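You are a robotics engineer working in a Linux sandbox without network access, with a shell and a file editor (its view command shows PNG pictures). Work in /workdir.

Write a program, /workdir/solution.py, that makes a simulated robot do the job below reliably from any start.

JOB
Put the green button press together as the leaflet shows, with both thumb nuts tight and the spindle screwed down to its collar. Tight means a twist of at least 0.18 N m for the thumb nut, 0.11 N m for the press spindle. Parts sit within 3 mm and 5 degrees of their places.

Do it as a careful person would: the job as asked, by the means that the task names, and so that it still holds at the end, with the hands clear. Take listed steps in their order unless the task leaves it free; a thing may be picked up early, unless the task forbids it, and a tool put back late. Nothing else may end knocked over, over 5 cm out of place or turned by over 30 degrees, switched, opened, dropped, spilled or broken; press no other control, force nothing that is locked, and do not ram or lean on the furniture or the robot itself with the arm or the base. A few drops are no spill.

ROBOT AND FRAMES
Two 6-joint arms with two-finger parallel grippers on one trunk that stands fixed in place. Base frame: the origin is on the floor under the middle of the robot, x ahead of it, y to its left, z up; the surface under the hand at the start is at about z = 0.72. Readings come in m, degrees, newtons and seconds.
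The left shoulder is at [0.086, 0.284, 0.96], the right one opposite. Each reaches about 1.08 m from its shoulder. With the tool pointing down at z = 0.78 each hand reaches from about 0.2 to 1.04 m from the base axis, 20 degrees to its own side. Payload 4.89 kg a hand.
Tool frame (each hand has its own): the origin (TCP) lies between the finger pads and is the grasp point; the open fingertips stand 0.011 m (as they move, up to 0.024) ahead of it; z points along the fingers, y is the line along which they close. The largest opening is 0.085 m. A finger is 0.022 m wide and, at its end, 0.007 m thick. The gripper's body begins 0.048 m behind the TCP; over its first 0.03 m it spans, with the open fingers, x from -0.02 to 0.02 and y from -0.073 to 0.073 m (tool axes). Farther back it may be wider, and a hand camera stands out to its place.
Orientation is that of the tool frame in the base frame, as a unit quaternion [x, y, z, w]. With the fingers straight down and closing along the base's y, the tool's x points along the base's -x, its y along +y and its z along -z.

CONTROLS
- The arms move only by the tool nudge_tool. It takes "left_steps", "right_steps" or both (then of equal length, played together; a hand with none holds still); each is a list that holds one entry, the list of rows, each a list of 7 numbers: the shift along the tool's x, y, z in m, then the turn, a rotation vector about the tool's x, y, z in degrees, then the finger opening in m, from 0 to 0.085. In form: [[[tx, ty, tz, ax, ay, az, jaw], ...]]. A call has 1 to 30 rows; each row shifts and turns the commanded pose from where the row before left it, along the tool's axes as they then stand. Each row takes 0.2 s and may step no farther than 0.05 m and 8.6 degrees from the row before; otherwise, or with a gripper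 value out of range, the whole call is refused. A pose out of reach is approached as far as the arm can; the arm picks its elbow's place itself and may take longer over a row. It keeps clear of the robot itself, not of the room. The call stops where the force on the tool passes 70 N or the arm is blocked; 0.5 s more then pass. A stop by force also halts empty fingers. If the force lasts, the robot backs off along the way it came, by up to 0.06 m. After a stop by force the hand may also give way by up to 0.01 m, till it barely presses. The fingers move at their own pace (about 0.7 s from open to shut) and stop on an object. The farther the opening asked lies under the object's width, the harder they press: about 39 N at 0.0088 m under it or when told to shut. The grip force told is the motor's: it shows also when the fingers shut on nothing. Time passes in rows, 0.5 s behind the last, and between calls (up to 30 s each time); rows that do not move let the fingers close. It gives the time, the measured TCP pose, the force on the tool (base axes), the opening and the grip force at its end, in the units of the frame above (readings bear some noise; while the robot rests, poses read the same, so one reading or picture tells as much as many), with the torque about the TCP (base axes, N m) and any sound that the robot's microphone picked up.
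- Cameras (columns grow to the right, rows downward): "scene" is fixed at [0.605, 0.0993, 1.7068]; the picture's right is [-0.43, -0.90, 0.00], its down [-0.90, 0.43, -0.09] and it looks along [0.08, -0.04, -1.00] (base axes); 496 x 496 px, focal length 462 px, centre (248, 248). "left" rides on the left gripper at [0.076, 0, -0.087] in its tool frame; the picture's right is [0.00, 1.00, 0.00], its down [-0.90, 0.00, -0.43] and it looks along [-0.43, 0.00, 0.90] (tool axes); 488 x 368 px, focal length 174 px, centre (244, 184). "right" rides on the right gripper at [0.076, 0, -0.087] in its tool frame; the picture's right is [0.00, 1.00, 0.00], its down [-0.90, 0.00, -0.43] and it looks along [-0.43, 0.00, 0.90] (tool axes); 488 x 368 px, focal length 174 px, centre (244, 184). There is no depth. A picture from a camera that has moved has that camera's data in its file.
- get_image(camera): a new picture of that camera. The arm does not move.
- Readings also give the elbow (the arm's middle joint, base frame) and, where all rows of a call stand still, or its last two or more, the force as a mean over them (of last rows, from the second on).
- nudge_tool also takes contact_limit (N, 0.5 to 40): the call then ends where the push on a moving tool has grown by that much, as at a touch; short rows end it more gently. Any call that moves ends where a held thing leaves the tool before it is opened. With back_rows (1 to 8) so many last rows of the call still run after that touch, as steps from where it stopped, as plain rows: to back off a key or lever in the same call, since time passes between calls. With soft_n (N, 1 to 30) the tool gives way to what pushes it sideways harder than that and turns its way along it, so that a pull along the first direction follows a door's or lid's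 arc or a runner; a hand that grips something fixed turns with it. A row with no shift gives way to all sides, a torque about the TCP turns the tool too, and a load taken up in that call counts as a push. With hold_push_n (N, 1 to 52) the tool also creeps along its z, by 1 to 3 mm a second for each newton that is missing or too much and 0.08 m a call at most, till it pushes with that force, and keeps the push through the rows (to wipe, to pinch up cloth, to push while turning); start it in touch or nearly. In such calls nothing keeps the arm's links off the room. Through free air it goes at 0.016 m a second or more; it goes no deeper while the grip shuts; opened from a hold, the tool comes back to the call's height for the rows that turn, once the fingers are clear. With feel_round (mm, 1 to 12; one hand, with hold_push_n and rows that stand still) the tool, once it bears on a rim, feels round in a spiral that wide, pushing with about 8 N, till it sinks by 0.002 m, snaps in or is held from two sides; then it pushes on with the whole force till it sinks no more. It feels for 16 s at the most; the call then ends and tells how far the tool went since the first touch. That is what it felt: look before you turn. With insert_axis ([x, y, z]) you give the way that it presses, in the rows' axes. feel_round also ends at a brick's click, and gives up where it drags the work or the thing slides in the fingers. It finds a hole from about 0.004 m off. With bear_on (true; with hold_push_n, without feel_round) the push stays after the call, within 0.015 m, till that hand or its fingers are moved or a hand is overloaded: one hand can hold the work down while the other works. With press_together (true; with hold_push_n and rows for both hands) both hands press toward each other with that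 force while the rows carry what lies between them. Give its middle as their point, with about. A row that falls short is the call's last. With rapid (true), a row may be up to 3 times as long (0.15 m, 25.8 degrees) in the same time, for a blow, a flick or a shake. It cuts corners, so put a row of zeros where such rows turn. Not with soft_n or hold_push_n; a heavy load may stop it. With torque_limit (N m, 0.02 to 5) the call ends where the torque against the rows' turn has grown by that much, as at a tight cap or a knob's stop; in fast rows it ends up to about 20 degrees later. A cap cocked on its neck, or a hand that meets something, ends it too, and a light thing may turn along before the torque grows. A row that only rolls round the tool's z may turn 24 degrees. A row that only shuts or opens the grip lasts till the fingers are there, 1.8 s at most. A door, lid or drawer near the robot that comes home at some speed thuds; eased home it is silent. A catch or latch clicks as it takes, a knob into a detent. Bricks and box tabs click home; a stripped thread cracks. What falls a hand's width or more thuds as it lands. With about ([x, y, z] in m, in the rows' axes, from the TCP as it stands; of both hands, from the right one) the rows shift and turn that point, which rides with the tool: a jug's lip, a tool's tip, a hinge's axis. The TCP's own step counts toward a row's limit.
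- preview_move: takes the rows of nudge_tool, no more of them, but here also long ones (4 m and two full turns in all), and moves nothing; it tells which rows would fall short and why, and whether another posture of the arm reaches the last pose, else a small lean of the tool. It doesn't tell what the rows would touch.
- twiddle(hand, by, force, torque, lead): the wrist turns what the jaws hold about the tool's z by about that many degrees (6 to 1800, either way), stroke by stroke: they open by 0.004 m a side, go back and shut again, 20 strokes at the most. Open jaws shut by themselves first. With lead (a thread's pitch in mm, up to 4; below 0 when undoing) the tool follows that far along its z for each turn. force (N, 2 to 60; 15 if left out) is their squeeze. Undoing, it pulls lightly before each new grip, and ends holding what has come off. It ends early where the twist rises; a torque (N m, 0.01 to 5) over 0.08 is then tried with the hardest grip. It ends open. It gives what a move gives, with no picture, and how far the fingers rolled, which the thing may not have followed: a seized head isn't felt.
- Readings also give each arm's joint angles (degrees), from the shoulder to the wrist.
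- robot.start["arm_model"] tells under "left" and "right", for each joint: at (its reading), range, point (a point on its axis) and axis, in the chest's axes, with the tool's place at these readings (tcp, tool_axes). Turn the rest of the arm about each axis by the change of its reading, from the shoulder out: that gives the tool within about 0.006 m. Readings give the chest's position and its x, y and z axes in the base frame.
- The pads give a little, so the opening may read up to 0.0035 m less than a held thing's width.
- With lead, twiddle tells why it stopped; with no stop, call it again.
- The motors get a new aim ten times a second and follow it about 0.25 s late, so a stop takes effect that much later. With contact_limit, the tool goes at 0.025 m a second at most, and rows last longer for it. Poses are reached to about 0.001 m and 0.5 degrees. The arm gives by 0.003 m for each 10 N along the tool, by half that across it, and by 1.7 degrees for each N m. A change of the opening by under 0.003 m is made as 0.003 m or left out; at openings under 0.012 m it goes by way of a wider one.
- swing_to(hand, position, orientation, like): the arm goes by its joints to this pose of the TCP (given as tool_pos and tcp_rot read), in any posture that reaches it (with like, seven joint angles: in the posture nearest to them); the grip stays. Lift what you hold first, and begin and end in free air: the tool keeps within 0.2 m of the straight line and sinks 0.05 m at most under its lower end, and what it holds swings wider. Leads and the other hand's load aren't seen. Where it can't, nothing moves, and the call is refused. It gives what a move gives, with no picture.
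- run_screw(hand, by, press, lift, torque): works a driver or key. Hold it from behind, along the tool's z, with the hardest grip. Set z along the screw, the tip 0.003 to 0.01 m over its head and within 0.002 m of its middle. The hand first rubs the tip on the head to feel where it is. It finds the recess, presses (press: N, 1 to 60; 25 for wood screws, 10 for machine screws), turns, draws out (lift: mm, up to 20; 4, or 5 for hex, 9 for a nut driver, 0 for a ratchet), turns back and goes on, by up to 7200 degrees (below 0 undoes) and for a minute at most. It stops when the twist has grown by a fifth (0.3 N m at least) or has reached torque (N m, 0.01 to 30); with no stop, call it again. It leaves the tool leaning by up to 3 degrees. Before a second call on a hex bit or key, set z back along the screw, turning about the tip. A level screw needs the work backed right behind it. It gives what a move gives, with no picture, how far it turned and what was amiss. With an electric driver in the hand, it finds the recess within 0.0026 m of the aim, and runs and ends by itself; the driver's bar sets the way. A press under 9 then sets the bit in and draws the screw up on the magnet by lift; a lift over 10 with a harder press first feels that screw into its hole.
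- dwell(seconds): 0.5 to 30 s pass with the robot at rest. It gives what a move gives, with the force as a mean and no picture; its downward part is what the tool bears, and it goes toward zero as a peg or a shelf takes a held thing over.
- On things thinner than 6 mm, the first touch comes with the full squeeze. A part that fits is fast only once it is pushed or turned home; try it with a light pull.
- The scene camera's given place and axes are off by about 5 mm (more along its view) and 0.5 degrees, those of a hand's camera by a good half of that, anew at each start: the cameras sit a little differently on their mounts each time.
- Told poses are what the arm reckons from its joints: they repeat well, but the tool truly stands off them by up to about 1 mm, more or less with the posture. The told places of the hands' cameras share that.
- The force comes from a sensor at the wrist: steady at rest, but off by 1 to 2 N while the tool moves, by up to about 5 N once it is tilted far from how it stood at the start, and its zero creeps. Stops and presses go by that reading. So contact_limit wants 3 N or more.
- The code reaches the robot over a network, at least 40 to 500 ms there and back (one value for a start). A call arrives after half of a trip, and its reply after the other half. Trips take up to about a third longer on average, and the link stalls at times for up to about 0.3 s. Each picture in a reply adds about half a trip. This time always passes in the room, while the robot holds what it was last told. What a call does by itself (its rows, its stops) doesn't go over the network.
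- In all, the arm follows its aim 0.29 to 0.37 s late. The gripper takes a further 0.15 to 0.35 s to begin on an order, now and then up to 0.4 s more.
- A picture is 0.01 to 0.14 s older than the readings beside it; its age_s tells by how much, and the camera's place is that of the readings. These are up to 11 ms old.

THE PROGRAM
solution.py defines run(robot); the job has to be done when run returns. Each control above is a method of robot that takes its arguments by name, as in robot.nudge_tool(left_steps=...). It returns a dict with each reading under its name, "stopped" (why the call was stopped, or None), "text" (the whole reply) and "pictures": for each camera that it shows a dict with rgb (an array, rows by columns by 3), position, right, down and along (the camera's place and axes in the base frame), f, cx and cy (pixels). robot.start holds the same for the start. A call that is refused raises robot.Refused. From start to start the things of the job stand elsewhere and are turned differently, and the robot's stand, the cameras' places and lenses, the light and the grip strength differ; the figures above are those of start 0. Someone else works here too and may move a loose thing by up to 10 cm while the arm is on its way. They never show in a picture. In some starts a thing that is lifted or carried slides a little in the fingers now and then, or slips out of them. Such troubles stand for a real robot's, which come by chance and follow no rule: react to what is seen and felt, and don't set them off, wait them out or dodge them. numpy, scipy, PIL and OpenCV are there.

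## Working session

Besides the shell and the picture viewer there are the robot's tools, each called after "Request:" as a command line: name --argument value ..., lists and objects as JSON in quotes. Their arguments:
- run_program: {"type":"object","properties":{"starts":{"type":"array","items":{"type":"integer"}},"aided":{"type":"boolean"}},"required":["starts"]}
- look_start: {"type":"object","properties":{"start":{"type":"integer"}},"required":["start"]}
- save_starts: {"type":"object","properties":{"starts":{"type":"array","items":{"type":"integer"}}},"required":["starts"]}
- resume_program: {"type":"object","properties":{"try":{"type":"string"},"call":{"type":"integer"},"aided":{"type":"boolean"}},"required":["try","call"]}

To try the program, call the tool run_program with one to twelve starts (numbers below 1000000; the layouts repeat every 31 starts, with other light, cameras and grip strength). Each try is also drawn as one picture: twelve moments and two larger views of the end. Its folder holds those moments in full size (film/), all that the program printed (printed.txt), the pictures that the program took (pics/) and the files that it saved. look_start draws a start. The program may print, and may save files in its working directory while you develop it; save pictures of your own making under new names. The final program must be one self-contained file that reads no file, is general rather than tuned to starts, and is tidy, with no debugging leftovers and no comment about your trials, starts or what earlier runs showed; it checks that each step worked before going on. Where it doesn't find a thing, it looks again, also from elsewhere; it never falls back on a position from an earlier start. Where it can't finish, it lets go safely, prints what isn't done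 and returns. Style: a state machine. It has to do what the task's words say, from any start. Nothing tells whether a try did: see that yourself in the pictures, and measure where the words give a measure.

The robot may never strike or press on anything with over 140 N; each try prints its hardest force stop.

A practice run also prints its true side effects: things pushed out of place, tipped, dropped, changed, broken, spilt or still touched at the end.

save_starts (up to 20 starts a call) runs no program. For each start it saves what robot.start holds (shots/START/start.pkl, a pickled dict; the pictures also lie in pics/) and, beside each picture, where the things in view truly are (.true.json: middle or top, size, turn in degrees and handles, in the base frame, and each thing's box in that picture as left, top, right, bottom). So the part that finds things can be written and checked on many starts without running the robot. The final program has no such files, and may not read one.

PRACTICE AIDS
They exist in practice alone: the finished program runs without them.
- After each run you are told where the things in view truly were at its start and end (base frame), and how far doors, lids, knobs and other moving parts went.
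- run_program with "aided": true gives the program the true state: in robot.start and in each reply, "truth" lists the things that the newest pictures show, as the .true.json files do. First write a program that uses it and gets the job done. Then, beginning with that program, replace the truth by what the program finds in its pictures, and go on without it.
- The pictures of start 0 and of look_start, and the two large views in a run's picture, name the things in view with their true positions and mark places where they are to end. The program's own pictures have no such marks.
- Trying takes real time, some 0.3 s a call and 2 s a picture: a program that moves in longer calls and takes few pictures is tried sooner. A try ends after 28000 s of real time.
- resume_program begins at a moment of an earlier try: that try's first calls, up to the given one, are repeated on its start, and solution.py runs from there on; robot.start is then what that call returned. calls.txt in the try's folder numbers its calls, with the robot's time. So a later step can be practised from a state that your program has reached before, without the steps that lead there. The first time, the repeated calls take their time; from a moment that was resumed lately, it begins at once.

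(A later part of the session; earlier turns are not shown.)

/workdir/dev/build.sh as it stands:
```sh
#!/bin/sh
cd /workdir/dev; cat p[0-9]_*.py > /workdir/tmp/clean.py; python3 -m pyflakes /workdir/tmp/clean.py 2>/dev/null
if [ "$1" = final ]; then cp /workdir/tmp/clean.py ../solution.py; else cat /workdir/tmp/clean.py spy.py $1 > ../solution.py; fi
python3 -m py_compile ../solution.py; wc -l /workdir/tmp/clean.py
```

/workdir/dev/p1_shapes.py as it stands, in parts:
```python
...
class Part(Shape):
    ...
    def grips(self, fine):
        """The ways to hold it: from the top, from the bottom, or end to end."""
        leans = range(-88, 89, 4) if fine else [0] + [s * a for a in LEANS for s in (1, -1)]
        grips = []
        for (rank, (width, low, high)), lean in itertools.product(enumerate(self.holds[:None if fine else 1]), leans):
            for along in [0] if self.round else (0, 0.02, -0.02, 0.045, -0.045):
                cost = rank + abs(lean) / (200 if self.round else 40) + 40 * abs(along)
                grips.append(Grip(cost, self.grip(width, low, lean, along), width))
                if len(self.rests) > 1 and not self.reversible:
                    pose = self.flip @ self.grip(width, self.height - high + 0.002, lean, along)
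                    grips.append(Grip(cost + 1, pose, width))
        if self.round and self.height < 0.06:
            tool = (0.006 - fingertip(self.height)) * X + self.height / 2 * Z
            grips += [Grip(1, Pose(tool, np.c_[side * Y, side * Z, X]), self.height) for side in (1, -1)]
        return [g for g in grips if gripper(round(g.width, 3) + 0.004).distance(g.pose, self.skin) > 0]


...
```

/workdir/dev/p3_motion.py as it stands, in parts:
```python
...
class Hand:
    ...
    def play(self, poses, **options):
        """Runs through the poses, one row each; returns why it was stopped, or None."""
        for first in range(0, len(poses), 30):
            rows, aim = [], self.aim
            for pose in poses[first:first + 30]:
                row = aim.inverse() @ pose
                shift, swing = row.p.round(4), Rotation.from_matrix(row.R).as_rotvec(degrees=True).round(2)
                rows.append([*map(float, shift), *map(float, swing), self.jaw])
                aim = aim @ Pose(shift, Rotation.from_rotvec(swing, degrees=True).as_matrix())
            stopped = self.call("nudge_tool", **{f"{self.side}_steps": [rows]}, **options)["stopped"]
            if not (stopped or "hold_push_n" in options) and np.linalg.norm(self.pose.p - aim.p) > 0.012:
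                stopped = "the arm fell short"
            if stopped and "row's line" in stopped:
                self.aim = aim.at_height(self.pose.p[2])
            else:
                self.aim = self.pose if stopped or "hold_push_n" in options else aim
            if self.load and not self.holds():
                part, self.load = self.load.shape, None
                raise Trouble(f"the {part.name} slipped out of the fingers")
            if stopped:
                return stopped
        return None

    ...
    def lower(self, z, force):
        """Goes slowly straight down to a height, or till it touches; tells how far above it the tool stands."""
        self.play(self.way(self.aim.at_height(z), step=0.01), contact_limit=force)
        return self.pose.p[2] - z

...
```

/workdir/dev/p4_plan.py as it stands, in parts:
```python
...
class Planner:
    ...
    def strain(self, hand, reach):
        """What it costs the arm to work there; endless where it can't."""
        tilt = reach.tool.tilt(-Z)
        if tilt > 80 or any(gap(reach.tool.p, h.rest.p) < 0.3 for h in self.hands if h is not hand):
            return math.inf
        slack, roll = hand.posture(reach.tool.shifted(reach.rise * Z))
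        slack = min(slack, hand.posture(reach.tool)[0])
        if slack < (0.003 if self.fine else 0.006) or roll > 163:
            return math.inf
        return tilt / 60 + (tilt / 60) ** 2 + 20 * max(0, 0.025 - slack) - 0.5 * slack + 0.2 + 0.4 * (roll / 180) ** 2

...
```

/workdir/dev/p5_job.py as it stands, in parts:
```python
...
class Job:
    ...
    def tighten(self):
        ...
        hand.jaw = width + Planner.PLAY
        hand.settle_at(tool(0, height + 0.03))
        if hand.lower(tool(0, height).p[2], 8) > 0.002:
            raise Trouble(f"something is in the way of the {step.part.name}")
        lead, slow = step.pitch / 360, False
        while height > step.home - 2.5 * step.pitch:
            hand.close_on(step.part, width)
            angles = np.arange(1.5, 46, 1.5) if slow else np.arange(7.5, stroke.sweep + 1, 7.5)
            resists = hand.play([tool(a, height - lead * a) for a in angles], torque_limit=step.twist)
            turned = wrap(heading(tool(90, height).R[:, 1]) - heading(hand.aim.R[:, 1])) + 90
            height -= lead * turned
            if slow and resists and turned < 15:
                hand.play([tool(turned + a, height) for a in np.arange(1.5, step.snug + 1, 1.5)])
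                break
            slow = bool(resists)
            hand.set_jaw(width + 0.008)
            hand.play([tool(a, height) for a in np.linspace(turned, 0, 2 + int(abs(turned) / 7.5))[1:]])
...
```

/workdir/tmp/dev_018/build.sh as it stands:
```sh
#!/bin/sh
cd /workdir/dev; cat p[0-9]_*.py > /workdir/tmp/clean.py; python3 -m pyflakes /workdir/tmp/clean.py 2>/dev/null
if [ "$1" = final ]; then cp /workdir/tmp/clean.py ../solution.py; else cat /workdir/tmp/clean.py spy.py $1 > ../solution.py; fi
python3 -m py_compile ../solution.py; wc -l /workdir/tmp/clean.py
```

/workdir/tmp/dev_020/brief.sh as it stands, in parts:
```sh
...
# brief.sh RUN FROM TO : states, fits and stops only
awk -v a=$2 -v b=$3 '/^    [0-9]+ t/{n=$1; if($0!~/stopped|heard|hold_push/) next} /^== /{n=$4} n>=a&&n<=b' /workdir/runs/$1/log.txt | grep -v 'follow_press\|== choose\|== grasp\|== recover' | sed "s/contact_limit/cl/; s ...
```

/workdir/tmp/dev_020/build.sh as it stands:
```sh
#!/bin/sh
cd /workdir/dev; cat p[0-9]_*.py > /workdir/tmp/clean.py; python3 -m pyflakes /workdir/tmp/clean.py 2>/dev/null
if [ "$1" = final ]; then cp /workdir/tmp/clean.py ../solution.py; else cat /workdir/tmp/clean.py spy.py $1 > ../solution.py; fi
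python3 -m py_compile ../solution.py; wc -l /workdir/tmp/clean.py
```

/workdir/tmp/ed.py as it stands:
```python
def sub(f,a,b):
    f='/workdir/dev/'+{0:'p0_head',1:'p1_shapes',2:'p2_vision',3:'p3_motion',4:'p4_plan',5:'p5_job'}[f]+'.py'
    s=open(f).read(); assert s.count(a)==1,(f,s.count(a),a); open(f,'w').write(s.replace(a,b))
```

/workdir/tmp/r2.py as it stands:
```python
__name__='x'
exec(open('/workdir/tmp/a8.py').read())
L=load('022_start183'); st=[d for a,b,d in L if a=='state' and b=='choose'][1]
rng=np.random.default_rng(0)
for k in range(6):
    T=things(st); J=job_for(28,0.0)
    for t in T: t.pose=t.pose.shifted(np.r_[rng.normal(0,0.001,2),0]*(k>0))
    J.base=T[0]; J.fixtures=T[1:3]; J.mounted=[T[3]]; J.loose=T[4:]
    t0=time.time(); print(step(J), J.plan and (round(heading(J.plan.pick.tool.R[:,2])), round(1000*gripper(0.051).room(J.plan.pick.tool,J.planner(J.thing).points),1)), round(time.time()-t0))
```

```bash
cd /workdir; n=$(grep -n "does not go in" runs/022_start170/log.txt | head -1 | cut -d: -f1); sed -n "$((n-32)),$((n+60))p" runs/022_start170/log.txt | sed "s/contact_limit/cl/; s/torque_limit/tl/; s/hold_push_n/hp/; s/ M\[[^]]*\]//; s/stopped in row/row/; s/: the force on the tool changed.*/ touch/" | grep -v "follow_press\|take_stock" | cut -c1-170
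```

```text
== check call 223 step 6
    224 t473 l 5  p(699.0 -170.0 900.3) F(-0.3 0.1 0.1) w85.1 
    226 t475 l 5  p(712.7 -98.8 899.9) F(-0.2 -0.7 0.2) w85.1 
  fit[check] press bridge m0.75 at(713.5 -99.7 841.9) d(0.0 -0.6 -0.1) r(0.3 -0.4 -0.1)
  fit[check] press bridge m0.46 at(711.7 -99.4 845.7) d(-1.8 -0.2 -0.3) r(1.7 0.8 0.4)
== choose call 227 step 7
== approach call 227 step 7 tilt 0 direct True w30 lean 0/0 cost 0.3
    228 t481 l 19  p(419.3 449.7 1019.6) F(0.2 -0.4 0.5) w85.1 
    229 t484 r 14  p(627.7 -248.7 807.3) F(0.6 0.4 0.1) w85.1 
  fit[approach] thumb nut m0.76 at(629.0 -249.6 727.5) d(0.2 0.3 -0.0) r(0.0 0.0 0.0)
== grasp call 230 step 7
    231 t486 r 3  p(627.7 -248.8 807.4) F(0.5 0.2 0.4) w42.9 
    232 t488 r 3  p(629.6 -249.5 807.4) F(-0.8 0.1 0.4) w42.9 
    233 t491 r 6 {'cl': 8} p(629.9 -249.1 748.0) F(-0.2 1.0 0.4) w42.9 
    234 t492 r 1  p(629.9 -249.1 748.0) F(-0.1 0.5 0.5) w29.7 
    235 t494 r 4  p(629.4 -249.2 808.2) F(0.7 0.8 -0.5) w29.7 
== carry call 235 step 7
    236 t496 r 10  p(810.6 -188.4 903.0) F(0.3 0.5 -0.1) w28.8 
    238 t498 r 5  p(756.3 -141.2 903.2) F(-0.1 0.8 -0.4) w28.8 
  fit[see_hold] thumb nut m0.70 at(2.2 0.1 23.0) d(1.4 0.1 2.5) r(0.0 2.5 -0.0)
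== insert call 239 step 7
    240 t500 r 5  p(757.1 -140.3 905.8) F(-0.1 0.2 0.0) w28.8 
    241 t502 r 3  p(757.3 -139.9 893.6) F(0.2 0.7 -0.4) w28.8 
    242 t503 r 3  p(757.1 -141.1 894.3) F(1.1 0.2 -0.4) w28.8 
    243 t504 r 2 {'cl': 4} p(756.3 -141.3 889.6) F(0.7 0.9 0.9) w28.8 row 2 (right hand) touch
    244 t505 r 1 {'cl': 4} p(756.3 -141.3 889.6) F(0.0 0.9 0.6) w28.8 row 1 (right hand) touch
    245 t510 r 2 {'hp': 8, 'feel_round': 4} p(755.9 -141.4 889.4) F(0.9 0.9 -0.9) w28.8 row 2 (right hand): it sank and bears again, or is held from two sides; the comman
    246 t512 r 1 {'cl': 4} p(755.9 -141.4 889.4) F(-0.4 0.5 0.6) w28.8 row 1 (right hand) touch
    247 t516 r 2 {'hp': 8, 'feel_round': 4} p(755.9 -141.3 889.2) F(1.3 1.3 0.0) w28.8 row 2 (right hand): it sank and bears again, or is held from two sides; the command
    248 t517 r 1 {'cl': 4} p(755.9 -141.3 889.2) F(0.3 0.3 0.6) w28.8 row 1 (right hand) touch
!!  insert Trouble('the thumb nut does not go in')
== recover call 248 step 7
    249 t518 r 4  p(755.1 -141.1 949.2) F(-0.4 0.8 -0.5) w0.0 row 3 (right hand): the held thing left the tool; the commanded pose is now the measured one
!!  recover Trouble('the thumb nut slipped out of the fingers')
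== recover call 249 step 7
    250 t520 r 1  p(755.3 -141.4 948.7) F(0.6 0.5 -0.6) w38.1 
    251 t521 r 4  p(755.1 -141.7 1009.6) F(0.4 0.4 -0.1) w38.1 
== check call 251 step 7
    252 t524 r 7  p(806.0 -192.8 900.5) F(0.7 0.1 -0.1) w84.7 
    254 t526 r 5  p(756.4 -141.1 900.6) F(0.3 0.2 -0.1) w84.7 
  fit[check] thumb nut m0.61 at(756.9 -140.8 859.7) d(1.2 1.1 0.2) r(0.1 0.1 0.0)
  fit[check] thumb nut m0.75 at(755.2 -142.2 863.4) d(-0.6 -0.3 -0.1) r(-0.6 0.8 0.0)
== tighten call 255 step 7
    256 t532 r 18  p(687.7 -119.0 915.1) F(0.8 0.6 0.3) w84.7 
    258 t534 r 5  p(756.0 -141.9 915.1) F(0.3 0.2 0.2) w84.7 
    260 t535 r 3  p(755.7 -142.0 913.9) F(0.2 0.2 -0.1) w42.9 
    261 t537 r 3 {'cl': 8} p(756.0 -142.0 884.1) F(0.1 0.6 1.0) w42.9 
    262 t538 r 1  p(756.3 -141.9 884.0) F(1.7 0.7 0.6) w29.7 
    263 t544 r 24 {'tl': 0.21} p(756.4 -142.3 883.5) F(4.3 -0.2 0.1) w29.7 
    264 t545 r 1  p(755.3 -141.9 883.3) F(0.5 0.4 0.3) w38.7 
    265 t551 r 24  p(755.9 -141.9 883.1) F(0.4 0.5 -0.1) w38.7 
    266 t552 r 1  p(756.3 -141.7 883.2) F(1.9 1.0 0.5) w29.7 
    267 t558 r 24 {'tl': 0.21} p(756.3 -142.3 882.6) F(4.2 0.4 -0.3) w29.7 
    268 t559 r 1  p(755.3 -142.1 882.8) F(-0.2 0.3 0.7) w38.5 
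    269 t564 r 24  p(755.9 -142.1 882.3) F(0.4 0.3 0.2) w38.7 
    270 t566 r 1  p(756.2 -142.0 882.4) F(2.0 0.9 0.7) w29.7 
    271 t571 r 24 {'tl': 0.21} p(756.2 -142.0 881.8) F(0.5 0.3 0.7) w29.7 
    272 t572 r 1  p(756.2 -142.0 881.8) F(0.1 0.5 0.6) w38.5 
    273 t578 r 24  p(755.8 -141.8 882.0) F(0.4 -0.1 0.2) w38.5 
    274 t580 r 1  p(756.2 -141.7 882.1) F(2.0 0.3 0.8) w29.7 
    275 t585 r 24 {'tl': 0.21} p(756.3 -141.9 881.7) F(0.5 0.6 0.5) w29.3 
    276 t586 r 1  p(756.3 -141.9 881.7) F(0.4 0.8 0.6) w38.5 
    277 t592 r 24  p(756.0 -141.7 881.7) F(0.0 0.4 0.2) w38.5 
    278 t593 r 1  p(756.2 -141.8 881.8) F(1.2 0.6 0.6) w29.3 
    279 t599 r 24 {'tl': 0.21} p(756.3 -142.1 881.2) F(4.1 0.3 0.6) w29.3 
    280 t600 r 1  p(755.7 -142.3 881.1) F(0.3 0.5 -0.1) w38.5 
    281 t606 r 24  p(755.6 -142.1 880.7) F(0.3 0.0 -0.1) w38.5 
    282 t607 r 1  p(755.9 -142.0 880.9) F(1.5 0.9 1.0) w29.3 
    283 t612 r 24 {'tl': 0.21} p(756.3 -142.0 879.9) F(4.0 0.0 0.1) w29.3 
    284 t614 r 1  p(755.8 -141.9 879.8) F(0.2 0.3 0.2) w38.5 
    285 t619 r 24  p(755.8 -141.7 879.9) F(-0.1 -0.4 0.0) w38.5 
    286 t621 r 1  p(756.2 -141.5 880.1) F(1.8 0.6 -0.2) w29.3 
    287 t626 r 24 {'tl': 0.21} p(756.3 -142.2 879.5) F(3.4 0.2 0.1) w29.3 
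    288 t627 r 1  p(755.7 -142.5 879.4) F(0.1 -0.3 -0.6) w38.5 
    289 t633 r 24  p(755.6 -142.2 879.5) F(0.2 0.4 0.3) w38.5 
    290 t634 r 1  p(756.1 -142.0 879.9) F(1.8 2.1 1.4) w29.3 
    291 t640 r 24 {'tl': 0.21} p(756.2 -142.6 879.3) F(3.4 -0.7 -0.1) w29.3 
    292 t641 r 1  p(755.7 -142.6 879.0) F(0.4 0.2 0.0) w38.5 
    293 t646 r 24  p(755.6 -142.3 879.0) F(-0.3 0.5 0.3) w38.5 
    294 t648 r 1  p(756.1 -142.1 879.1) F(2.5 1.2 0.5) w29.3 
    295 t653 r 24 {'tl': 0.21} p(756.4 -142.2 878.6) F(3.7 0.0 0.2) w29.3 
    296 t655 r 1  p(755.3 -142.1 878.7) F(0.5 0.1 0.8) w38.5 
    297 t660 r 24  p(755.7 -142.0 878.3) F(0.9 0.4 -0.5) w38.5 
    298 t662 r 1  p(755.9 -141.9 878.3) F(1.5 0.7 0.2) w29.3 
    299 t667 r 24 {'tl': 0.21} p(756.1 -142.1 877.8) F(3.8 -0.3 -0.3) w29.3 
    300 t668 r 1  p(755.3 -141.9 877.7) F(-0.1 0.4 0.2) w38.5 
    301 t674 r 24  p(756.0 -142.1 877.7) F(0.3 -0.3 0.5) w38.5 
    302 t675 r 1  p(756.2 -142.1 877.7) F(1.0 0.5 0.4) w29.3 
    303 t681 r 24 {'tl': 0.21} p(756.2 -142.2 876.9) F(2.6 0.9 -0.1) w29.3 
```

```bash
cd /workdir; python3 - <<'E'
exec(open('/workdir/tmp/ed.py').read())
sub(1,"leans = range(-88, 89, 4) if fine","leans = range(-88, 89, 2) if fine")
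sub(4,"slack < (0.003 if self.fine else 0.006)","slack < (0.0025 if self.fine else 0.006)")
E
sed -i 's/range(6)/range(10)/' tmp/r2.py; python3 tmp/r2.py
```

```text
r40/40:5.8 (42, np.float64(-1.2)) 9
r40/40:5.1 (42, np.float64(-2.8)) 8
r42/42:5.9 (42, np.float64(-2.2)) 8
r40/40:5.7 (42, np.float64(-0.3)) 8
r40/40:5.7 (42, np.float64(-0.4)) 9
r42/42:6.1 (42, np.float64(-1.9)) 9
r40/40:5.7 (42, np.float64(-0.7)) 8
r42/42:6.0 (42, np.float64(-2.2)) 8
l40/40:5.8 (-30, np.float64(-0.9)) 9
r42/42:6.0 (42, np.float64(-0.8)) 9
```

```bash
cd /workdir
dev/build.sh
```

```text
1509 /workdir/tmp/clean.py
```

Request:
run_program --starts '[245,230,228,232,237,243,226,240,234,236,239,247]'

```text
start 245: the program ran to its end; ended at 2062 s after 747 calls; force stops 0; side effects: none; picture: runs/023_start245/film.png
truly, at the start (base frame, m): lower die middle [0.79, -0.247, 0.737], turned 41.0 degrees; die ring middle [1.032, -0.01, 0.731], turned 46.0 degrees; die spring middle [0.749, 0.032, 0.746], turned 44.0 degrees; die spring middle [0.737, 0.088, 0.746], turned 97.0 degrees; ram plate middle [0.825, 0.029, 0.726], turned -73.0 degrees; upper die middle [0.925, -0.153, 0.737], turned -16.0 degrees; press bridge middle [0.846, 0.266, 0.73], turned -152.0 degrees; thumb nut middle [0.821, -0.165, 0.727], turned -169.0 degrees; thumb nut middle [0.866, -0.103, 0.727], turned 89.0 degrees; press spindle middle [0.689, -0.097, 0.736], turned 137.0 degrees; large flower button middle [0.855, -0.369, 0.724], turned 106.0 degrees; brooch back middle [0.84, -0.49, 0.735], turned -95.0 degrees; large flower button middle [0.939, -0.371, 0.724], turned -125.0 degrees; brooch back middle [0.84, -0.555, 0.735], turned 4.0 degrees; large flower button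 middle [1.026, -0.37, 0.724], turned 4.0 degrees; brooch jig middle [0.927, -0.555, 0.728], turned -90.0 degrees
truly, at the end (base frame, m): lower die middle [0.935, 0.024, 0.749], turned 29.0 degrees; die ring middle [0.935, 0.024, 0.767], turned 4.0 degrees; die spring middle [0.935, 0.084, 0.768], turned -38.0 degrees; die spring middle [0.935, -0.036, 0.768], turned 96.0 degrees; ram plate middle [0.935, 0.024, 0.8], turned -90.0 degrees; upper die middle [0.935, 0.023, 0.799], turned 101.0 degrees; press bridge middle [0.934, 0.024, 0.842], turned 90.0 degrees; thumb nut middle [0.935, 0.084, 0.855], turned -21.0 degrees; thumb nut middle [0.935, -0.036, 0.855], turned -115.0 degrees; press spindle middle [0.934, 0.024, 0.856], turned -114.0 degrees
Setback: the die spring slipped out of the fingers.
Setback: the upper die slipped out of the fingers.
Setback: the upper die is missing.
Setback: the thumb nut slipped out of the fingers.
Setback: the thumb nut is missing.
The press is put together.

start 230: the program ran to its end; ended at 1104 s after 440 calls; force stops 0; side effects: none; picture: runs/023_start230/film.png
truly, at the start (base frame, m): lower die middle [0.694, 0.098, 0.737], turned -151.0 degrees; die ring middle [0.762, -0.179, 0.731], turned 33.0 degrees; die spring middle [0.815, -0.138, 0.746], turned 81.0 degrees; die spring middle [0.552, 0.112, 0.746], turned -92.0 degrees; ram plate middle [0.782, 0.222, 0.726], turned 81.0 degrees; upper die middle [0.974, -0.154, 0.737], turned 42.0 degrees; press bridge middle [0.605, -0.014, 0.73], turned 150.0 degrees; thumb nut middle [0.974, -0.049, 0.727], turned 29.0 degrees; thumb nut middle [0.747, -0.069, 0.727], turned -3.0 degrees; press spindle middle [0.856, -0.224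, 0.736], turned 176.0 degrees; press base middle [0.856, 0.042, 0.788], turned -45.0 degrees
truly, at the end (base frame, m): lower die middle [0.857, 0.042, 0.749], turned -151.0 degrees; die ring middle [0.856, 0.042, 0.767], turned 36.0 degrees; die spring middle [0.814, 0.084, 0.768], turned 103.0 degrees; die spring middle [0.899, 0.0, 0.768], turned -92.0 degrees; ram plate middle [0.856, 0.043, 0.8], turned -45.0 degrees; upper die middle [0.856, 0.042, 0.799], turned 27.0 degrees; press bridge middle [0.857, 0.042, 0.842], turned 135.0 degrees; thumb nut middle [0.898, 0.0, 0.855], turned 102.0 degrees; thumb nut middle [0.814, 0.085, 0.855], turned 117.0 degrees; press spindle middle [0.857, 0.042, 0.856], turned -153.0 degrees
Setback: the die ring has shifted in the fingers.
The press is put together.

start 228: the program ran to its end; ended at 901 s after 392 calls; force stops 0; side effects: none; picture: runs/023_start228/film.png
truly, at the start (base frame, m): lower die middle [0.635, -0.042, 0.737], turned -74.0 degrees; die ring middle [0.71, 0.005, 0.731], turned -48.0 degrees; die spring middle [0.728, -0.071, 0.746], turned -90.0 degrees; die spring middle [0.634, 0.046, 0.746], turned -23.0 degrees; ram plate middle [0.8, 0.227, 0.726], turned -6.0 degrees; upper die middle [0.789, -0.341, 0.737], turned -105.0 degrees; press bridge middle [0.763, 0.147, 0.73], turned -176.0 degrees; thumb nut middle [0.804, -0.28, 0.727], turned 73.0 degrees; thumb nut middle [0.873, -0.254, 0.727], turned -146.0 degrees; press spindle middle [0.944, -0.023, 0.736], turned -117.0 degrees; large flower button middle [0.755, -0.419, 0.724], turned 106.0 degrees; large flower button middle [0.839, -0.421, 0.724], turned -125.0 degrees; spindle block middle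 [0.925, -0.155, 0.74], turned -90.0 degrees; brooch back middle [0.74, -0.54, 0.735], turned -95.0 degrees; press base middle [0.835, -0.025, 0.788], turned -90.0 degrees; large flower button middle [0.926, -0.42, 0.724], turned 4.0 degrees
truly, at the end (base frame, m): lower die middle [0.834, -0.025, 0.749], turned -74.0 degrees; die ring middle [0.834, -0.025, 0.767], turned -41.0 degrees; die spring middle [0.834, -0.085, 0.768], turned -90.0 degrees; die spring middle [0.834, 0.034, 0.768], turned -32.0 degrees; ram plate middle [0.835, -0.026, 0.8], turned -90.0 degrees; upper die middle [0.835, -0.025, 0.799], turned -74.0 degrees; press bridge middle [0.835, -0.024, 0.842], turned -90.0 degrees; thumb nut middle [0.835, 0.035, 0.855], turned -150.0 degrees; thumb nut middle [0.835, -0.085, 0.855], turned -18.0 degrees; press spindle middle [0.835, -0.024, 0.856], turned 106.0 degrees; brooch back middle [0.74, -0.54, 0.735], turned -95.0 degrees; large flower button middle [0.755, -0.419, 0.724], turned 106.0 degrees
The press is put together.

start 232: the program ran to its end; ended at 881 s after 387 calls; force stops 0; side effects: none; picture: runs/023_start232/film.png
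truly, at the start (base frame, m): lower die middle [0.753, -0.252, 0.737], turned -38.0 degrees; die ring middle [0.61, -0.322, 0.731], turned 44.0 degrees; die spring middle [0.612, 0.026, 0.746], turned 3.0 degrees; die spring middle [0.494, -0.167, 0.746], turned 127.0 degrees; ram plate middle [0.708, 0.12, 0.726], turned -52.0 degrees; upper die middle [0.936, -0.187, 0.737], turned 113.0 degrees; press bridge middle [0.544, 0.089, 0.73], turned 33.0 degrees; thumb nut middle [0.629, -0.25, 0.727], turned 70.0 degrees; thumb nut middle [1.029, -0.125, 0.727], turned 55.0 degrees; press spindle middle [0.896, -0.26, 0.736], turned 24.0 degrees; press base middle [0.714, -0.099, 0.788], turned -45.0 degrees; large flower button middle [0.936, -0.434, 0.724], turned 151.0 degrees
truly, at the end (base frame, m): lower die middle [0.714, -0.099, 0.749], turned -26.0 degrees; die ring middle [0.714, -0.099, 0.767], turned 54.0 degrees; die spring middle [0.756, -0.141, 0.768], turned -13.0 degrees; die spring middle [0.672, -0.057, 0.768], turned 128.0 degrees; ram plate middle [0.715, -0.099, 0.8], turned -45.0 degrees; upper die middle [0.715, -0.099, 0.799], turned 131.0 degrees; press bridge middle [0.715, -0.099, 0.842], turned -45.0 degrees; thumb nut middle [0.757, -0.141, 0.855], turned -159.0 degrees; thumb nut middle [0.672, -0.056, 0.855], turned -179.0 degrees; press spindle middle [0.715, -0.099, 0.856], turned -52.0 degrees
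The press is put together.

start 237: the program ran to its end; ended at 991 s after 390 calls; force stops 0; side effects: none; picture: runs/023_start237/film.png
truly, at the start (base frame, m): lower die middle [0.897, -0.038, 0.737], turned -94.0 degrees; die ring middle [0.661, -0.144, 0.731], turned 163.0 degrees; die spring middle [0.668, 0.17, 0.746], turned -41.0 degrees; die spring middle [0.634, 0.301, 0.746], turned 145.0 degrees; ram plate middle [0.76, 0.214, 0.726], turned -83.0 degrees; upper die middle [0.77, -0.197, 0.737], turned -28.0 degrees; press bridge middle [0.896, 0.229, 0.73], turned -64.0 degrees; thumb nut middle [1.036, -0.218, 0.727], turned -134.0 degrees; thumb nut middle [0.719, -0.256, 0.727], turned 168.0 degrees; press spindle middle [0.901, 0.062, 0.736], turned 50.0 degrees; large flower button middle [0.705, -0.369, 0.724], turned 106.0 degrees; press base middle [0.785, 0.025, 0.788], turned -90.0 degrees; spindle block middle [0.875, -0.105, 0.74], turned -90.0 degrees; large flower button middle [0.789, -0.371, 0.724], turned -125.0 degrees
truly, at the end (base frame, m): lower die middle [0.785, 0.024, 0.749], turned -91.0 degrees; die ring middle [0.786, 0.024, 0.767], turned -176.0 degrees; die spring middle [0.785, -0.036, 0.768], turned -49.0 degrees; die spring middle [0.786, 0.084, 0.768], turned 127.0 degrees; ram plate middle [0.785, 0.025, 0.8], turned -90.0 degrees; upper die middle [0.785, 0.025, 0.799], turned -15.0 degrees; press bridge middle [0.785, 0.024, 0.842], turned -90.0 degrees; thumb nut middle [0.785, 0.085, 0.855], turned -2.0 degrees; thumb nut middle [0.785, -0.035, 0.855], turned -60.0 degrees; press spindle middle [0.785, 0.024, 0.856], turned -133.0 degrees; brooch back middle [0.69,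 -0.49, 0.735], turned -95.0 degrees; brooch back middle [0.69, -0.555, 0.735], turned 4.0 degrees; large flower button middle [0.705, -0.369, 0.724], turned 106.0 degrees
The press is put together.

start 243: the program ran to its end; ended at 973 s after 401 calls; force stops 0; side effects: none; picture: runs/023_start243/film.png
truly, at the start (base frame, m): lower die middle [0.679, -0.072, 0.737], turned 117.0 degrees; die ring middle [0.908, -0.086, 0.731], turned -154.0 degrees; die spring middle [0.466, 0.104, 0.746], turned -66.0 degrees; die spring middle [0.68, -0.002, 0.746], turned 40.0 degrees; ram plate middle [0.603, 0.11, 0.726], turned -113.0 degrees; upper die middle [1.032, -0.007, 0.737], turned -154.0 degrees; press bridge middle [0.825, 0.147, 0.73], turned -54.0 degrees; thumb nut middle [0.993, -0.125, 0.727], turned -23.0 degrees; thumb nut middle [0.865, -0.254, 0.727], turned 25.0 degrees; press spindle middle [0.786, -0.18, 0.736], turned 90.0 degrees; press base middle [0.785, 0.042, 0.788], turned -45.0 degrees; large flower button middle [1.007, -0.293, 0.724], turned 151.0 degrees; spindle block middle [0.94, 0.014, 0.74], turned -45.0 degrees
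truly, at the end (base frame, m): lower die middle [0.785, 0.042, 0.749], turned 85.0 degrees; die ring middle [0.785, 0.042, 0.767], turned -159.0 degrees; die spring middle [0.742, 0.085, 0.768], turned -56.0 degrees; die spring middle [0.827, 0.0, 0.768], turned 54.0 degrees; ram plate middle [0.785, 0.041, 0.8], turned 135.0 degrees; upper die middle [0.786, 0.041, 0.799], turned -125.0 degrees; press bridge middle [0.785, 0.042, 0.842], turned -45.0 degrees; thumb nut middle [0.827, 0.0, 0.855], turned 105.0 degrees; thumb nut middle [0.743, 0.085, 0.855], turned 171.0 degrees; press spindle middle [0.785, 0.042, 0.856], turned -47.0 degrees
The press is put together.

start 226: the program ran to its end; ended at 1132 s after 456 calls; force stops 0; side effects: none; picture: runs/023_start226/film.png
truly, at the start (base frame, m): lower die middle [0.626, -0.21, 0.737], turned 54.0 degrees; die ring middle [0.665, -0.123, 0.731], turned 153.0 degrees; die spring middle [0.812, 0.065, 0.746], turned -19.0 degrees; die spring middle [0.729, 0.079, 0.746], turned -140.0 degrees; ram plate middle [0.778, 0.179, 0.726], turned -169.0 degrees; upper die middle [0.968, -0.115, 0.737], turned 161.0 degrees; press bridge middle [0.945, 0.07, 0.73], turned 80.0 degrees; thumb nut middle [0.86, -0.392, 0.727], turned 24.0 degrees; thumb nut middle [0.726, -0.165, 0.727], turned -65.0 degrees; press spindle middle [0.957, -0.296, 0.736], turned -110.0 degrees; large flower button middle [0.755, -0.469, 0.724], turned 106.0 degrees
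truly, at the end (base frame, m): lower die middle [0.835, -0.076, 0.749], turned 74.0 degrees; die ring middle [0.836, -0.076, 0.767], turned 180.0 degrees; die spring middle [0.835, -0.016, 0.768], turned -24.0 degrees; die spring middle [0.835, -0.136, 0.768], turned -152.0 degrees; ram plate middle [0.836, -0.076, 0.8], turned -90.0 degrees; press bridge middle [0.835, -0.076, 0.842], turned 89.0 degrees; thumb nut middle [0.835, -0.015, 0.855], turned 149.0 degrees; thumb nut middle [0.835, -0.135, 0.855], turned 44.0 degrees; press spindle middle [0.835, -0.076, 0.856], turned -172.0 degrees; large flower button middle [0.755, -0.469, 0.724], turned 106.0 degrees
Setback: the die ring is not where it was.
Setback: the die ring slipped out of the fingers.
The press is put together.

start 240: the program ran to its end; ended at 1449 s after 517 calls; force stops 0; side effects: none; picture: runs/023_start240/film.png
truly, at the start (base frame, m): lower die middle [0.707, -0.178, 0.737], turned -160.0 degrees; die ring middle [1.011, -0.192, 0.731], turned -154.0 degrees; die spring middle [0.778, 0.354, 0.746], turned 102.0 degrees; die spring middle [0.747, 0.177, 0.746], turned -77.0 degrees; ram plate middle [0.967, 0.125, 0.726], turned 73.0 degrees; upper die middle [0.599, 0.07, 0.737], turned 158.0 degrees; press bridge middle [0.926, 0.328, 0.73], turned -85.0 degrees; thumb nut middle [0.735, 0.069, 0.727], turned 80.0 degrees; thumb nut middle [0.714, -0.082, 0.727], turned 80.0 degrees; press spindle middle [0.916, -0.077, 0.736], turned -58.0 degrees; large flower button middle [0.755, -0.269, 0.724], turned 106.0 degrees; brooch back middle [0.74, -0.39, 0.735], turned -95.0 degrees; large flower button middle [0.839, -0.271, 0.724], turned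 -125.0 degrees; brooch back middle [0.74, -0.455, 0.735], turned 4.0 degrees
truly, at the end (base frame, m): lower die middle [0.835, 0.124, 0.749], turned -160.0 degrees; die ring middle [0.835, 0.124, 0.767], turned -168.0 degrees; die spring middle [0.834, 0.065, 0.768], turned 92.0 degrees; die spring middle [0.834, 0.184, 0.768], turned -73.0 degrees; ram plate middle [0.834, 0.125, 0.8], turned 90.0 degrees; upper die middle [0.834, 0.125, 0.799], turned 138.0 degrees; press bridge middle [0.835, 0.124, 0.842], turned -90.0 degrees; thumb nut middle [0.835, 0.065, 0.855], turned -160.0 degrees; thumb nut middle [0.835, 0.185, 0.855], turned -134.0 degrees; press spindle middle [0.835, 0.124, 0.856], turned 26.0 degrees; brooch back middle [0.74, -0.455, 0.735], turned 4.0 degrees; brooch back middle [0.74, -0.39, 0.735], turned -95.0 degrees; brooch back middle [0.74, -0.52, 0.735], turned 103.0 degrees
Setback: the ram plate slipped out of the fingers.
Setback: the jaws missed the thumb nut.
Setback: the thumb nut slipped out of the fingers.
Setback: something is in the way of the press spindle.
Setback: something is in the way of the press spindle.
Setback: something is in the way of the press spindle.
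The press is put together.

start 234: the program ran to its end; ended at 1440 s after 571 calls; force stops 0; side effects: none; picture: runs/023_start234/film.png
truly, at the start (base frame, m): lower die middle [0.796, -0.19, 0.737], turned 105.0 degrees; die ring middle [0.863, -0.308, 0.731], turned 20.0 degrees; die spring middle [0.599, -0.097, 0.746], turned -139.0 degrees; die spring middle [0.604, 0.086, 0.746], turned 98.0 degrees; ram plate middle [0.697, 0.132, 0.726], turned -94.0 degrees; upper die middle [0.683, -0.087, 0.737], turned 46.0 degrees; press bridge middle [0.929, 0.168, 0.73], turned -91.0 degrees; thumb nut middle [0.782, 0.173, 0.727], turned -134.0 degrees; thumb nut middle [0.873, 0.021, 0.727], turned 77.0 degrees; press spindle middle [0.948, -0.167, 0.736], turned 29.0 degrees; large flower button middle [0.705, -0.419, 0.724], turned 106.0 degrees; large flower button middle [0.789, -0.421, 0.724], turned -125.0 degrees; spindle block middle [0.875, -0.155, 0.74], turned -90.0 degrees; brooch back middle [0.69, -0.54, 0.735], turned -95.0 degrees; large flower button middle [0.876, -0.42, 0.724], turned 4.0 degrees; press base middle [0.785, -0.025, 0.788], turned -90.0 degrees
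truly, at the end (base frame, m): lower die middle [0.788, -0.026, 0.754], turned 114.0 degrees; die ring middle [0.794, -0.026, 0.771], turned 51.0 degrees; die spring middle [0.787, 0.034, 0.768], turned -81.0 degrees; die spring middle [0.783, -0.086, 0.768], turned -167.0 degrees; ram plate middle [0.785, -0.026, 0.8], turned -92.0 degrees; press bridge middle [0.786, -0.026, 0.842], turned -92.0 degrees; thumb nut middle [0.783, -0.086, 0.855], turned -37.0 degrees; thumb nut middle [0.787, 0.034, 0.855], turned 154.0 degrees; press spindle middle [0.786, -0.026, 0.868], turned 166.0 degrees; brooch back middle [0.69, -0.54, 0.735], turned -95.0 degrees; large flower button middle [0.705, -0.419, 0.724], turned 106.0 degrees; brooch back middle [0.69, -0.605, 0.735], turned 4.0 degrees
Setback: the jaws missed the thumb nut.
Setback: the jaws missed the press spindle.
Setback: the right arm was stopped: the arm fell short.
Setback: the right arm was stopped: the arm fell short.
Setback: the press spindle is missing.
Setback: the press spindle is missing.
Setback: the press spindle is missing.
Not done: press spindle

start 236: the program ran to its end; ended at 1099 s after 439 calls; force stops 0; side effects: none; picture: runs/023_start236/film.png
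truly, at the start (base frame, m): lower die middle [0.718, -0.342, 0.737], turned 74.0 degrees; die ring middle [0.829, -0.315, 0.731], turned 9.0 degrees; die spring middle [0.631, 0.022, 0.746], turned -1.0 degrees; die spring middle [0.611, 0.157, 0.746], turned -170.0 degrees; ram plate middle [0.568, 0.262, 0.726], turned 170.0 degrees; upper die middle [0.574, -0.266, 0.737], turned -143.0 degrees; press bridge middle [0.825, 0.082, 0.73], turned 84.0 degrees; thumb nut middle [0.884, -0.246, 0.727], turned 145.0 degrees; thumb nut middle [0.602, -0.075, 0.727], turned 45.0 degrees; press spindle middle [0.683, -0.164, 0.736], turned 116.0 degrees; spindle block middle [0.825, -0.155, 0.74], turned -90.0 degrees; large flower button middle [0.655, -0.419, 0.724], turned 106.0 degrees; press base middle [0.735, -0.025, 0.788], turned -90.0 degrees; large flower button middle [0.739, -0.421, 0.724], turned -125.0 degrees; large flower button middle [0.826, -0.42, 0.724], turned 4.0 degrees; brooch back middle [0.64, -0.54, 0.735], turned -95.0 degrees
truly, at the end (base frame, m): lower die middle [0.735, -0.025, 0.749], turned 111.0 degrees; die ring middle [0.735, -0.025, 0.767], turned 48.0 degrees; die spring middle [0.735, 0.035, 0.768], turned -169.0 degrees; die spring middle [0.735, -0.086, 0.768], turned 175.0 degrees; ram plate middle [0.735, -0.025, 0.8], turned 89.0 degrees; upper die middle [0.735, -0.025, 0.799], turned -106.0 degrees; press bridge middle [0.734, -0.026, 0.842], turned 90.0 degrees; thumb nut middle [0.735, -0.085, 0.855], turned -83.0 degrees; thumb nut middle [0.735, 0.035, 0.855], turned 167.0 degrees; press spindle middle [0.734, -0.026, 0.856], turned -161.0 degrees; brooch back middle [0.64, -0.54, 0.735], turned -95.0 degrees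; large flower button middle [0.655, -0.419, 0.724], turned 106.0 degrees; brooch back middle [0.64, -0.605, 0.735], turned 4.0 degrees; brooch back middle [0.64, -0.67, 0.735], turned 103.0 degrees; large flower button middle [0.739, -0.421, 0.724], turned -125.0 degrees; brooch jig middle [0.727, -0.605, 0.728], turned -90.0 degrees
Setback: the die spring slipped out of the fingers.
The press is put together.

start 239: the program ran to its end; ended at 921 s after 405 calls; force stops 0; side effects: none; picture: runs/023_start239/film.png
truly, at the start (base frame, m): lower die middle [0.737, -0.097, 0.737], turned -19.0 degrees; die ring middle [0.593, 0.068, 0.731], turned -85.0 degrees; die spring middle [0.668, 0.228, 0.746], turned -177.0 degrees; die spring middle [0.918, 0.16, 0.746], turned -91.0 degrees; ram plate middle [0.777, 0.292, 0.726], turned -114.0 degrees; upper die middle [0.611, -0.089, 0.737], turned -40.0 degrees; press bridge middle [0.871, 0.301, 0.73], turned -96.0 degrees; thumb nut middle [0.668, 0.105, 0.727], turned -9.0 degrees; thumb nut middle [0.688, -0.04, 0.727], turned -8.0 degrees; press spindle middle [0.931, 0.042, 0.736], turned 23.0 degrees; large flower button middle [0.705, -0.319, 0.724], turned 106.0 degrees; press base middle [0.785, 0.075, 0.788], turned -90.0 degrees; spindle block middle [0.875, -0.055, 0.74], turned -90.0 degrees
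truly, at the end (base frame, m): lower die middle [0.785, 0.075, 0.749], turned -1.0 degrees; die ring middle [0.785, 0.076, 0.767], turned -107.0 degrees; die spring middle [0.786, 0.135, 0.768], turned 172.0 degrees; die spring middle [0.785, 0.014, 0.768], turned -95.0 degrees; ram plate middle [0.785, 0.075, 0.8], turned 90.0 degrees; upper die middle [0.785, 0.074, 0.799], turned -26.0 degrees; press bridge middle [0.785, 0.075, 0.842], turned 90.0 degrees; thumb nut middle [0.785, 0.135, 0.855], turned 106.0 degrees; thumb nut middle [0.785, 0.015, 0.855], turned 111.0 degrees; press spindle middle [0.785, 0.075, 0.856], turned -71.0 degrees; brooch back middle [0.69, -0.44, 0.735], turned -95.0 degrees; brooch back middle [0.69, -0.505, 0.735], turned 4.0 degrees; brooch back middle [0.69, -0.57, 0.735], turned 103.0 degrees; large flower button middle [0.705, -0.319, 0.724], turned 106.0 degrees
The press is put together.

start 247: the program ran to its end; ended at 1022 s after 416 calls; force stops 0; side effects: none; picture: runs/023_start247/film.png
truly, at the start (base frame, m): lower die middle [0.659, -0.154, 0.737], turned 131.0 degrees; die ring middle [0.694, 0.159, 0.731], turned 162.0 degrees; die spring middle [0.738, -0.127, 0.746], turned -172.0 degrees; die spring middle [0.522, -0.003, 0.746], turned 65.0 degrees; ram plate middle [0.602, 0.18, 0.726], turned -141.0 degrees; upper die middle [0.885, -0.155, 0.737], turned -18.0 degrees; press bridge middle [0.634, -0.033, 0.73], turned -112.0 degrees; thumb nut middle [0.999, -0.036, 0.727], turned -159.0 degrees; thumb nut middle [0.799, -0.14, 0.727], turned 109.0 degrees; press spindle middle [0.994, -0.153, 0.736], turned -120.0 degrees; press base middle [0.785, 0.043, 0.788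], turned -45.0 degrees; large flower button middle [1.007, -0.293, 0.724], turned 151.0 degrees
truly, at the end (base frame, m): lower die middle [0.785, 0.042, 0.749], turned 127.0 degrees; die ring middle [0.785, 0.042, 0.767], turned 159.0 degrees; die spring middle [0.743, 0.085, 0.768], turned -165.0 degrees; die spring middle [0.827, -0.001, 0.768], turned 86.0 degrees; ram plate middle [0.786, 0.042, 0.8], turned 135.0 degrees; upper die middle [0.785, 0.042, 0.799], turned -16.0 degrees; press bridge middle [0.786, 0.042, 0.842], turned 135.0 degrees; thumb nut middle [0.743, 0.085, 0.855], turned -71.0 degrees; thumb nut middle [0.827, 0.0, 0.855], turned -130.0 degrees; press spindle middle [0.786, 0.042, 0.856], turned -132.0 degrees
The press is put together.
```

```bash
cd /workdir; grep -n "^== \|^!!" runs/023_start234/log.txt | grep -v "choose\|grasp" | sed -n '30,80p' | cut -c1-150
```

```text
215:== check call 158 step 6
222:== approach call 162 step 7 tilt 0 direct True w30 lean 0/0 cost 0.8
230:== recover call 167 step 7
233:== look_near call 169 step 7
240:== approach call 175 step 7 tilt 0 direct True w30 lean 0/0 cost 0.5
248:== carry call 181 step 7
253:== insert call 185 step 7
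259:== tighten call 190 step 7
319:== check call 250 step 7
326:== examine call 254 step 8
333:== approach call 260 step 8 tilt 0 direct True w30 lean 8/8 cost 0.9
342:== carry call 267 step 8
347:== insert call 271 step 8
353:== tighten call 276 step 8
415:== check call 338 step 8
422:== approach call 342 step 9 tilt 72 direct True w22 lean 17/56 cost 4.2
432:== carry call 350 step 9
437:== insert call 354 step 9
444:== tighten call 360 step 9
453:!!  tighten Trouble('the jaws missed the press spindle')
454:== recover call 369 step 9
457:== check call 371 step 9
459:!!  check Trouble('the right arm was stopped: the arm fell short')
460:== recover call 372 step 9
463:!!  recover Trouble('the right arm was stopped: the arm fell short')
464:== recover call 374 step 9
467:== check call 376 step 9
471:== look_near call 380 step 9
478:== seek call 386 step 9
506:== examine call 431 step 9
514:== examine call 438 step 9
522:== examine call 445 step 9
530:== seek call 452 step 9
558:== examine call 497 step 9
566:== examine call 504 step 9
574:== examine call 511 step 9
582:== seek call 518 step 9
610:== examine call 563 step 9
617:== give_up call 570 step 9
```

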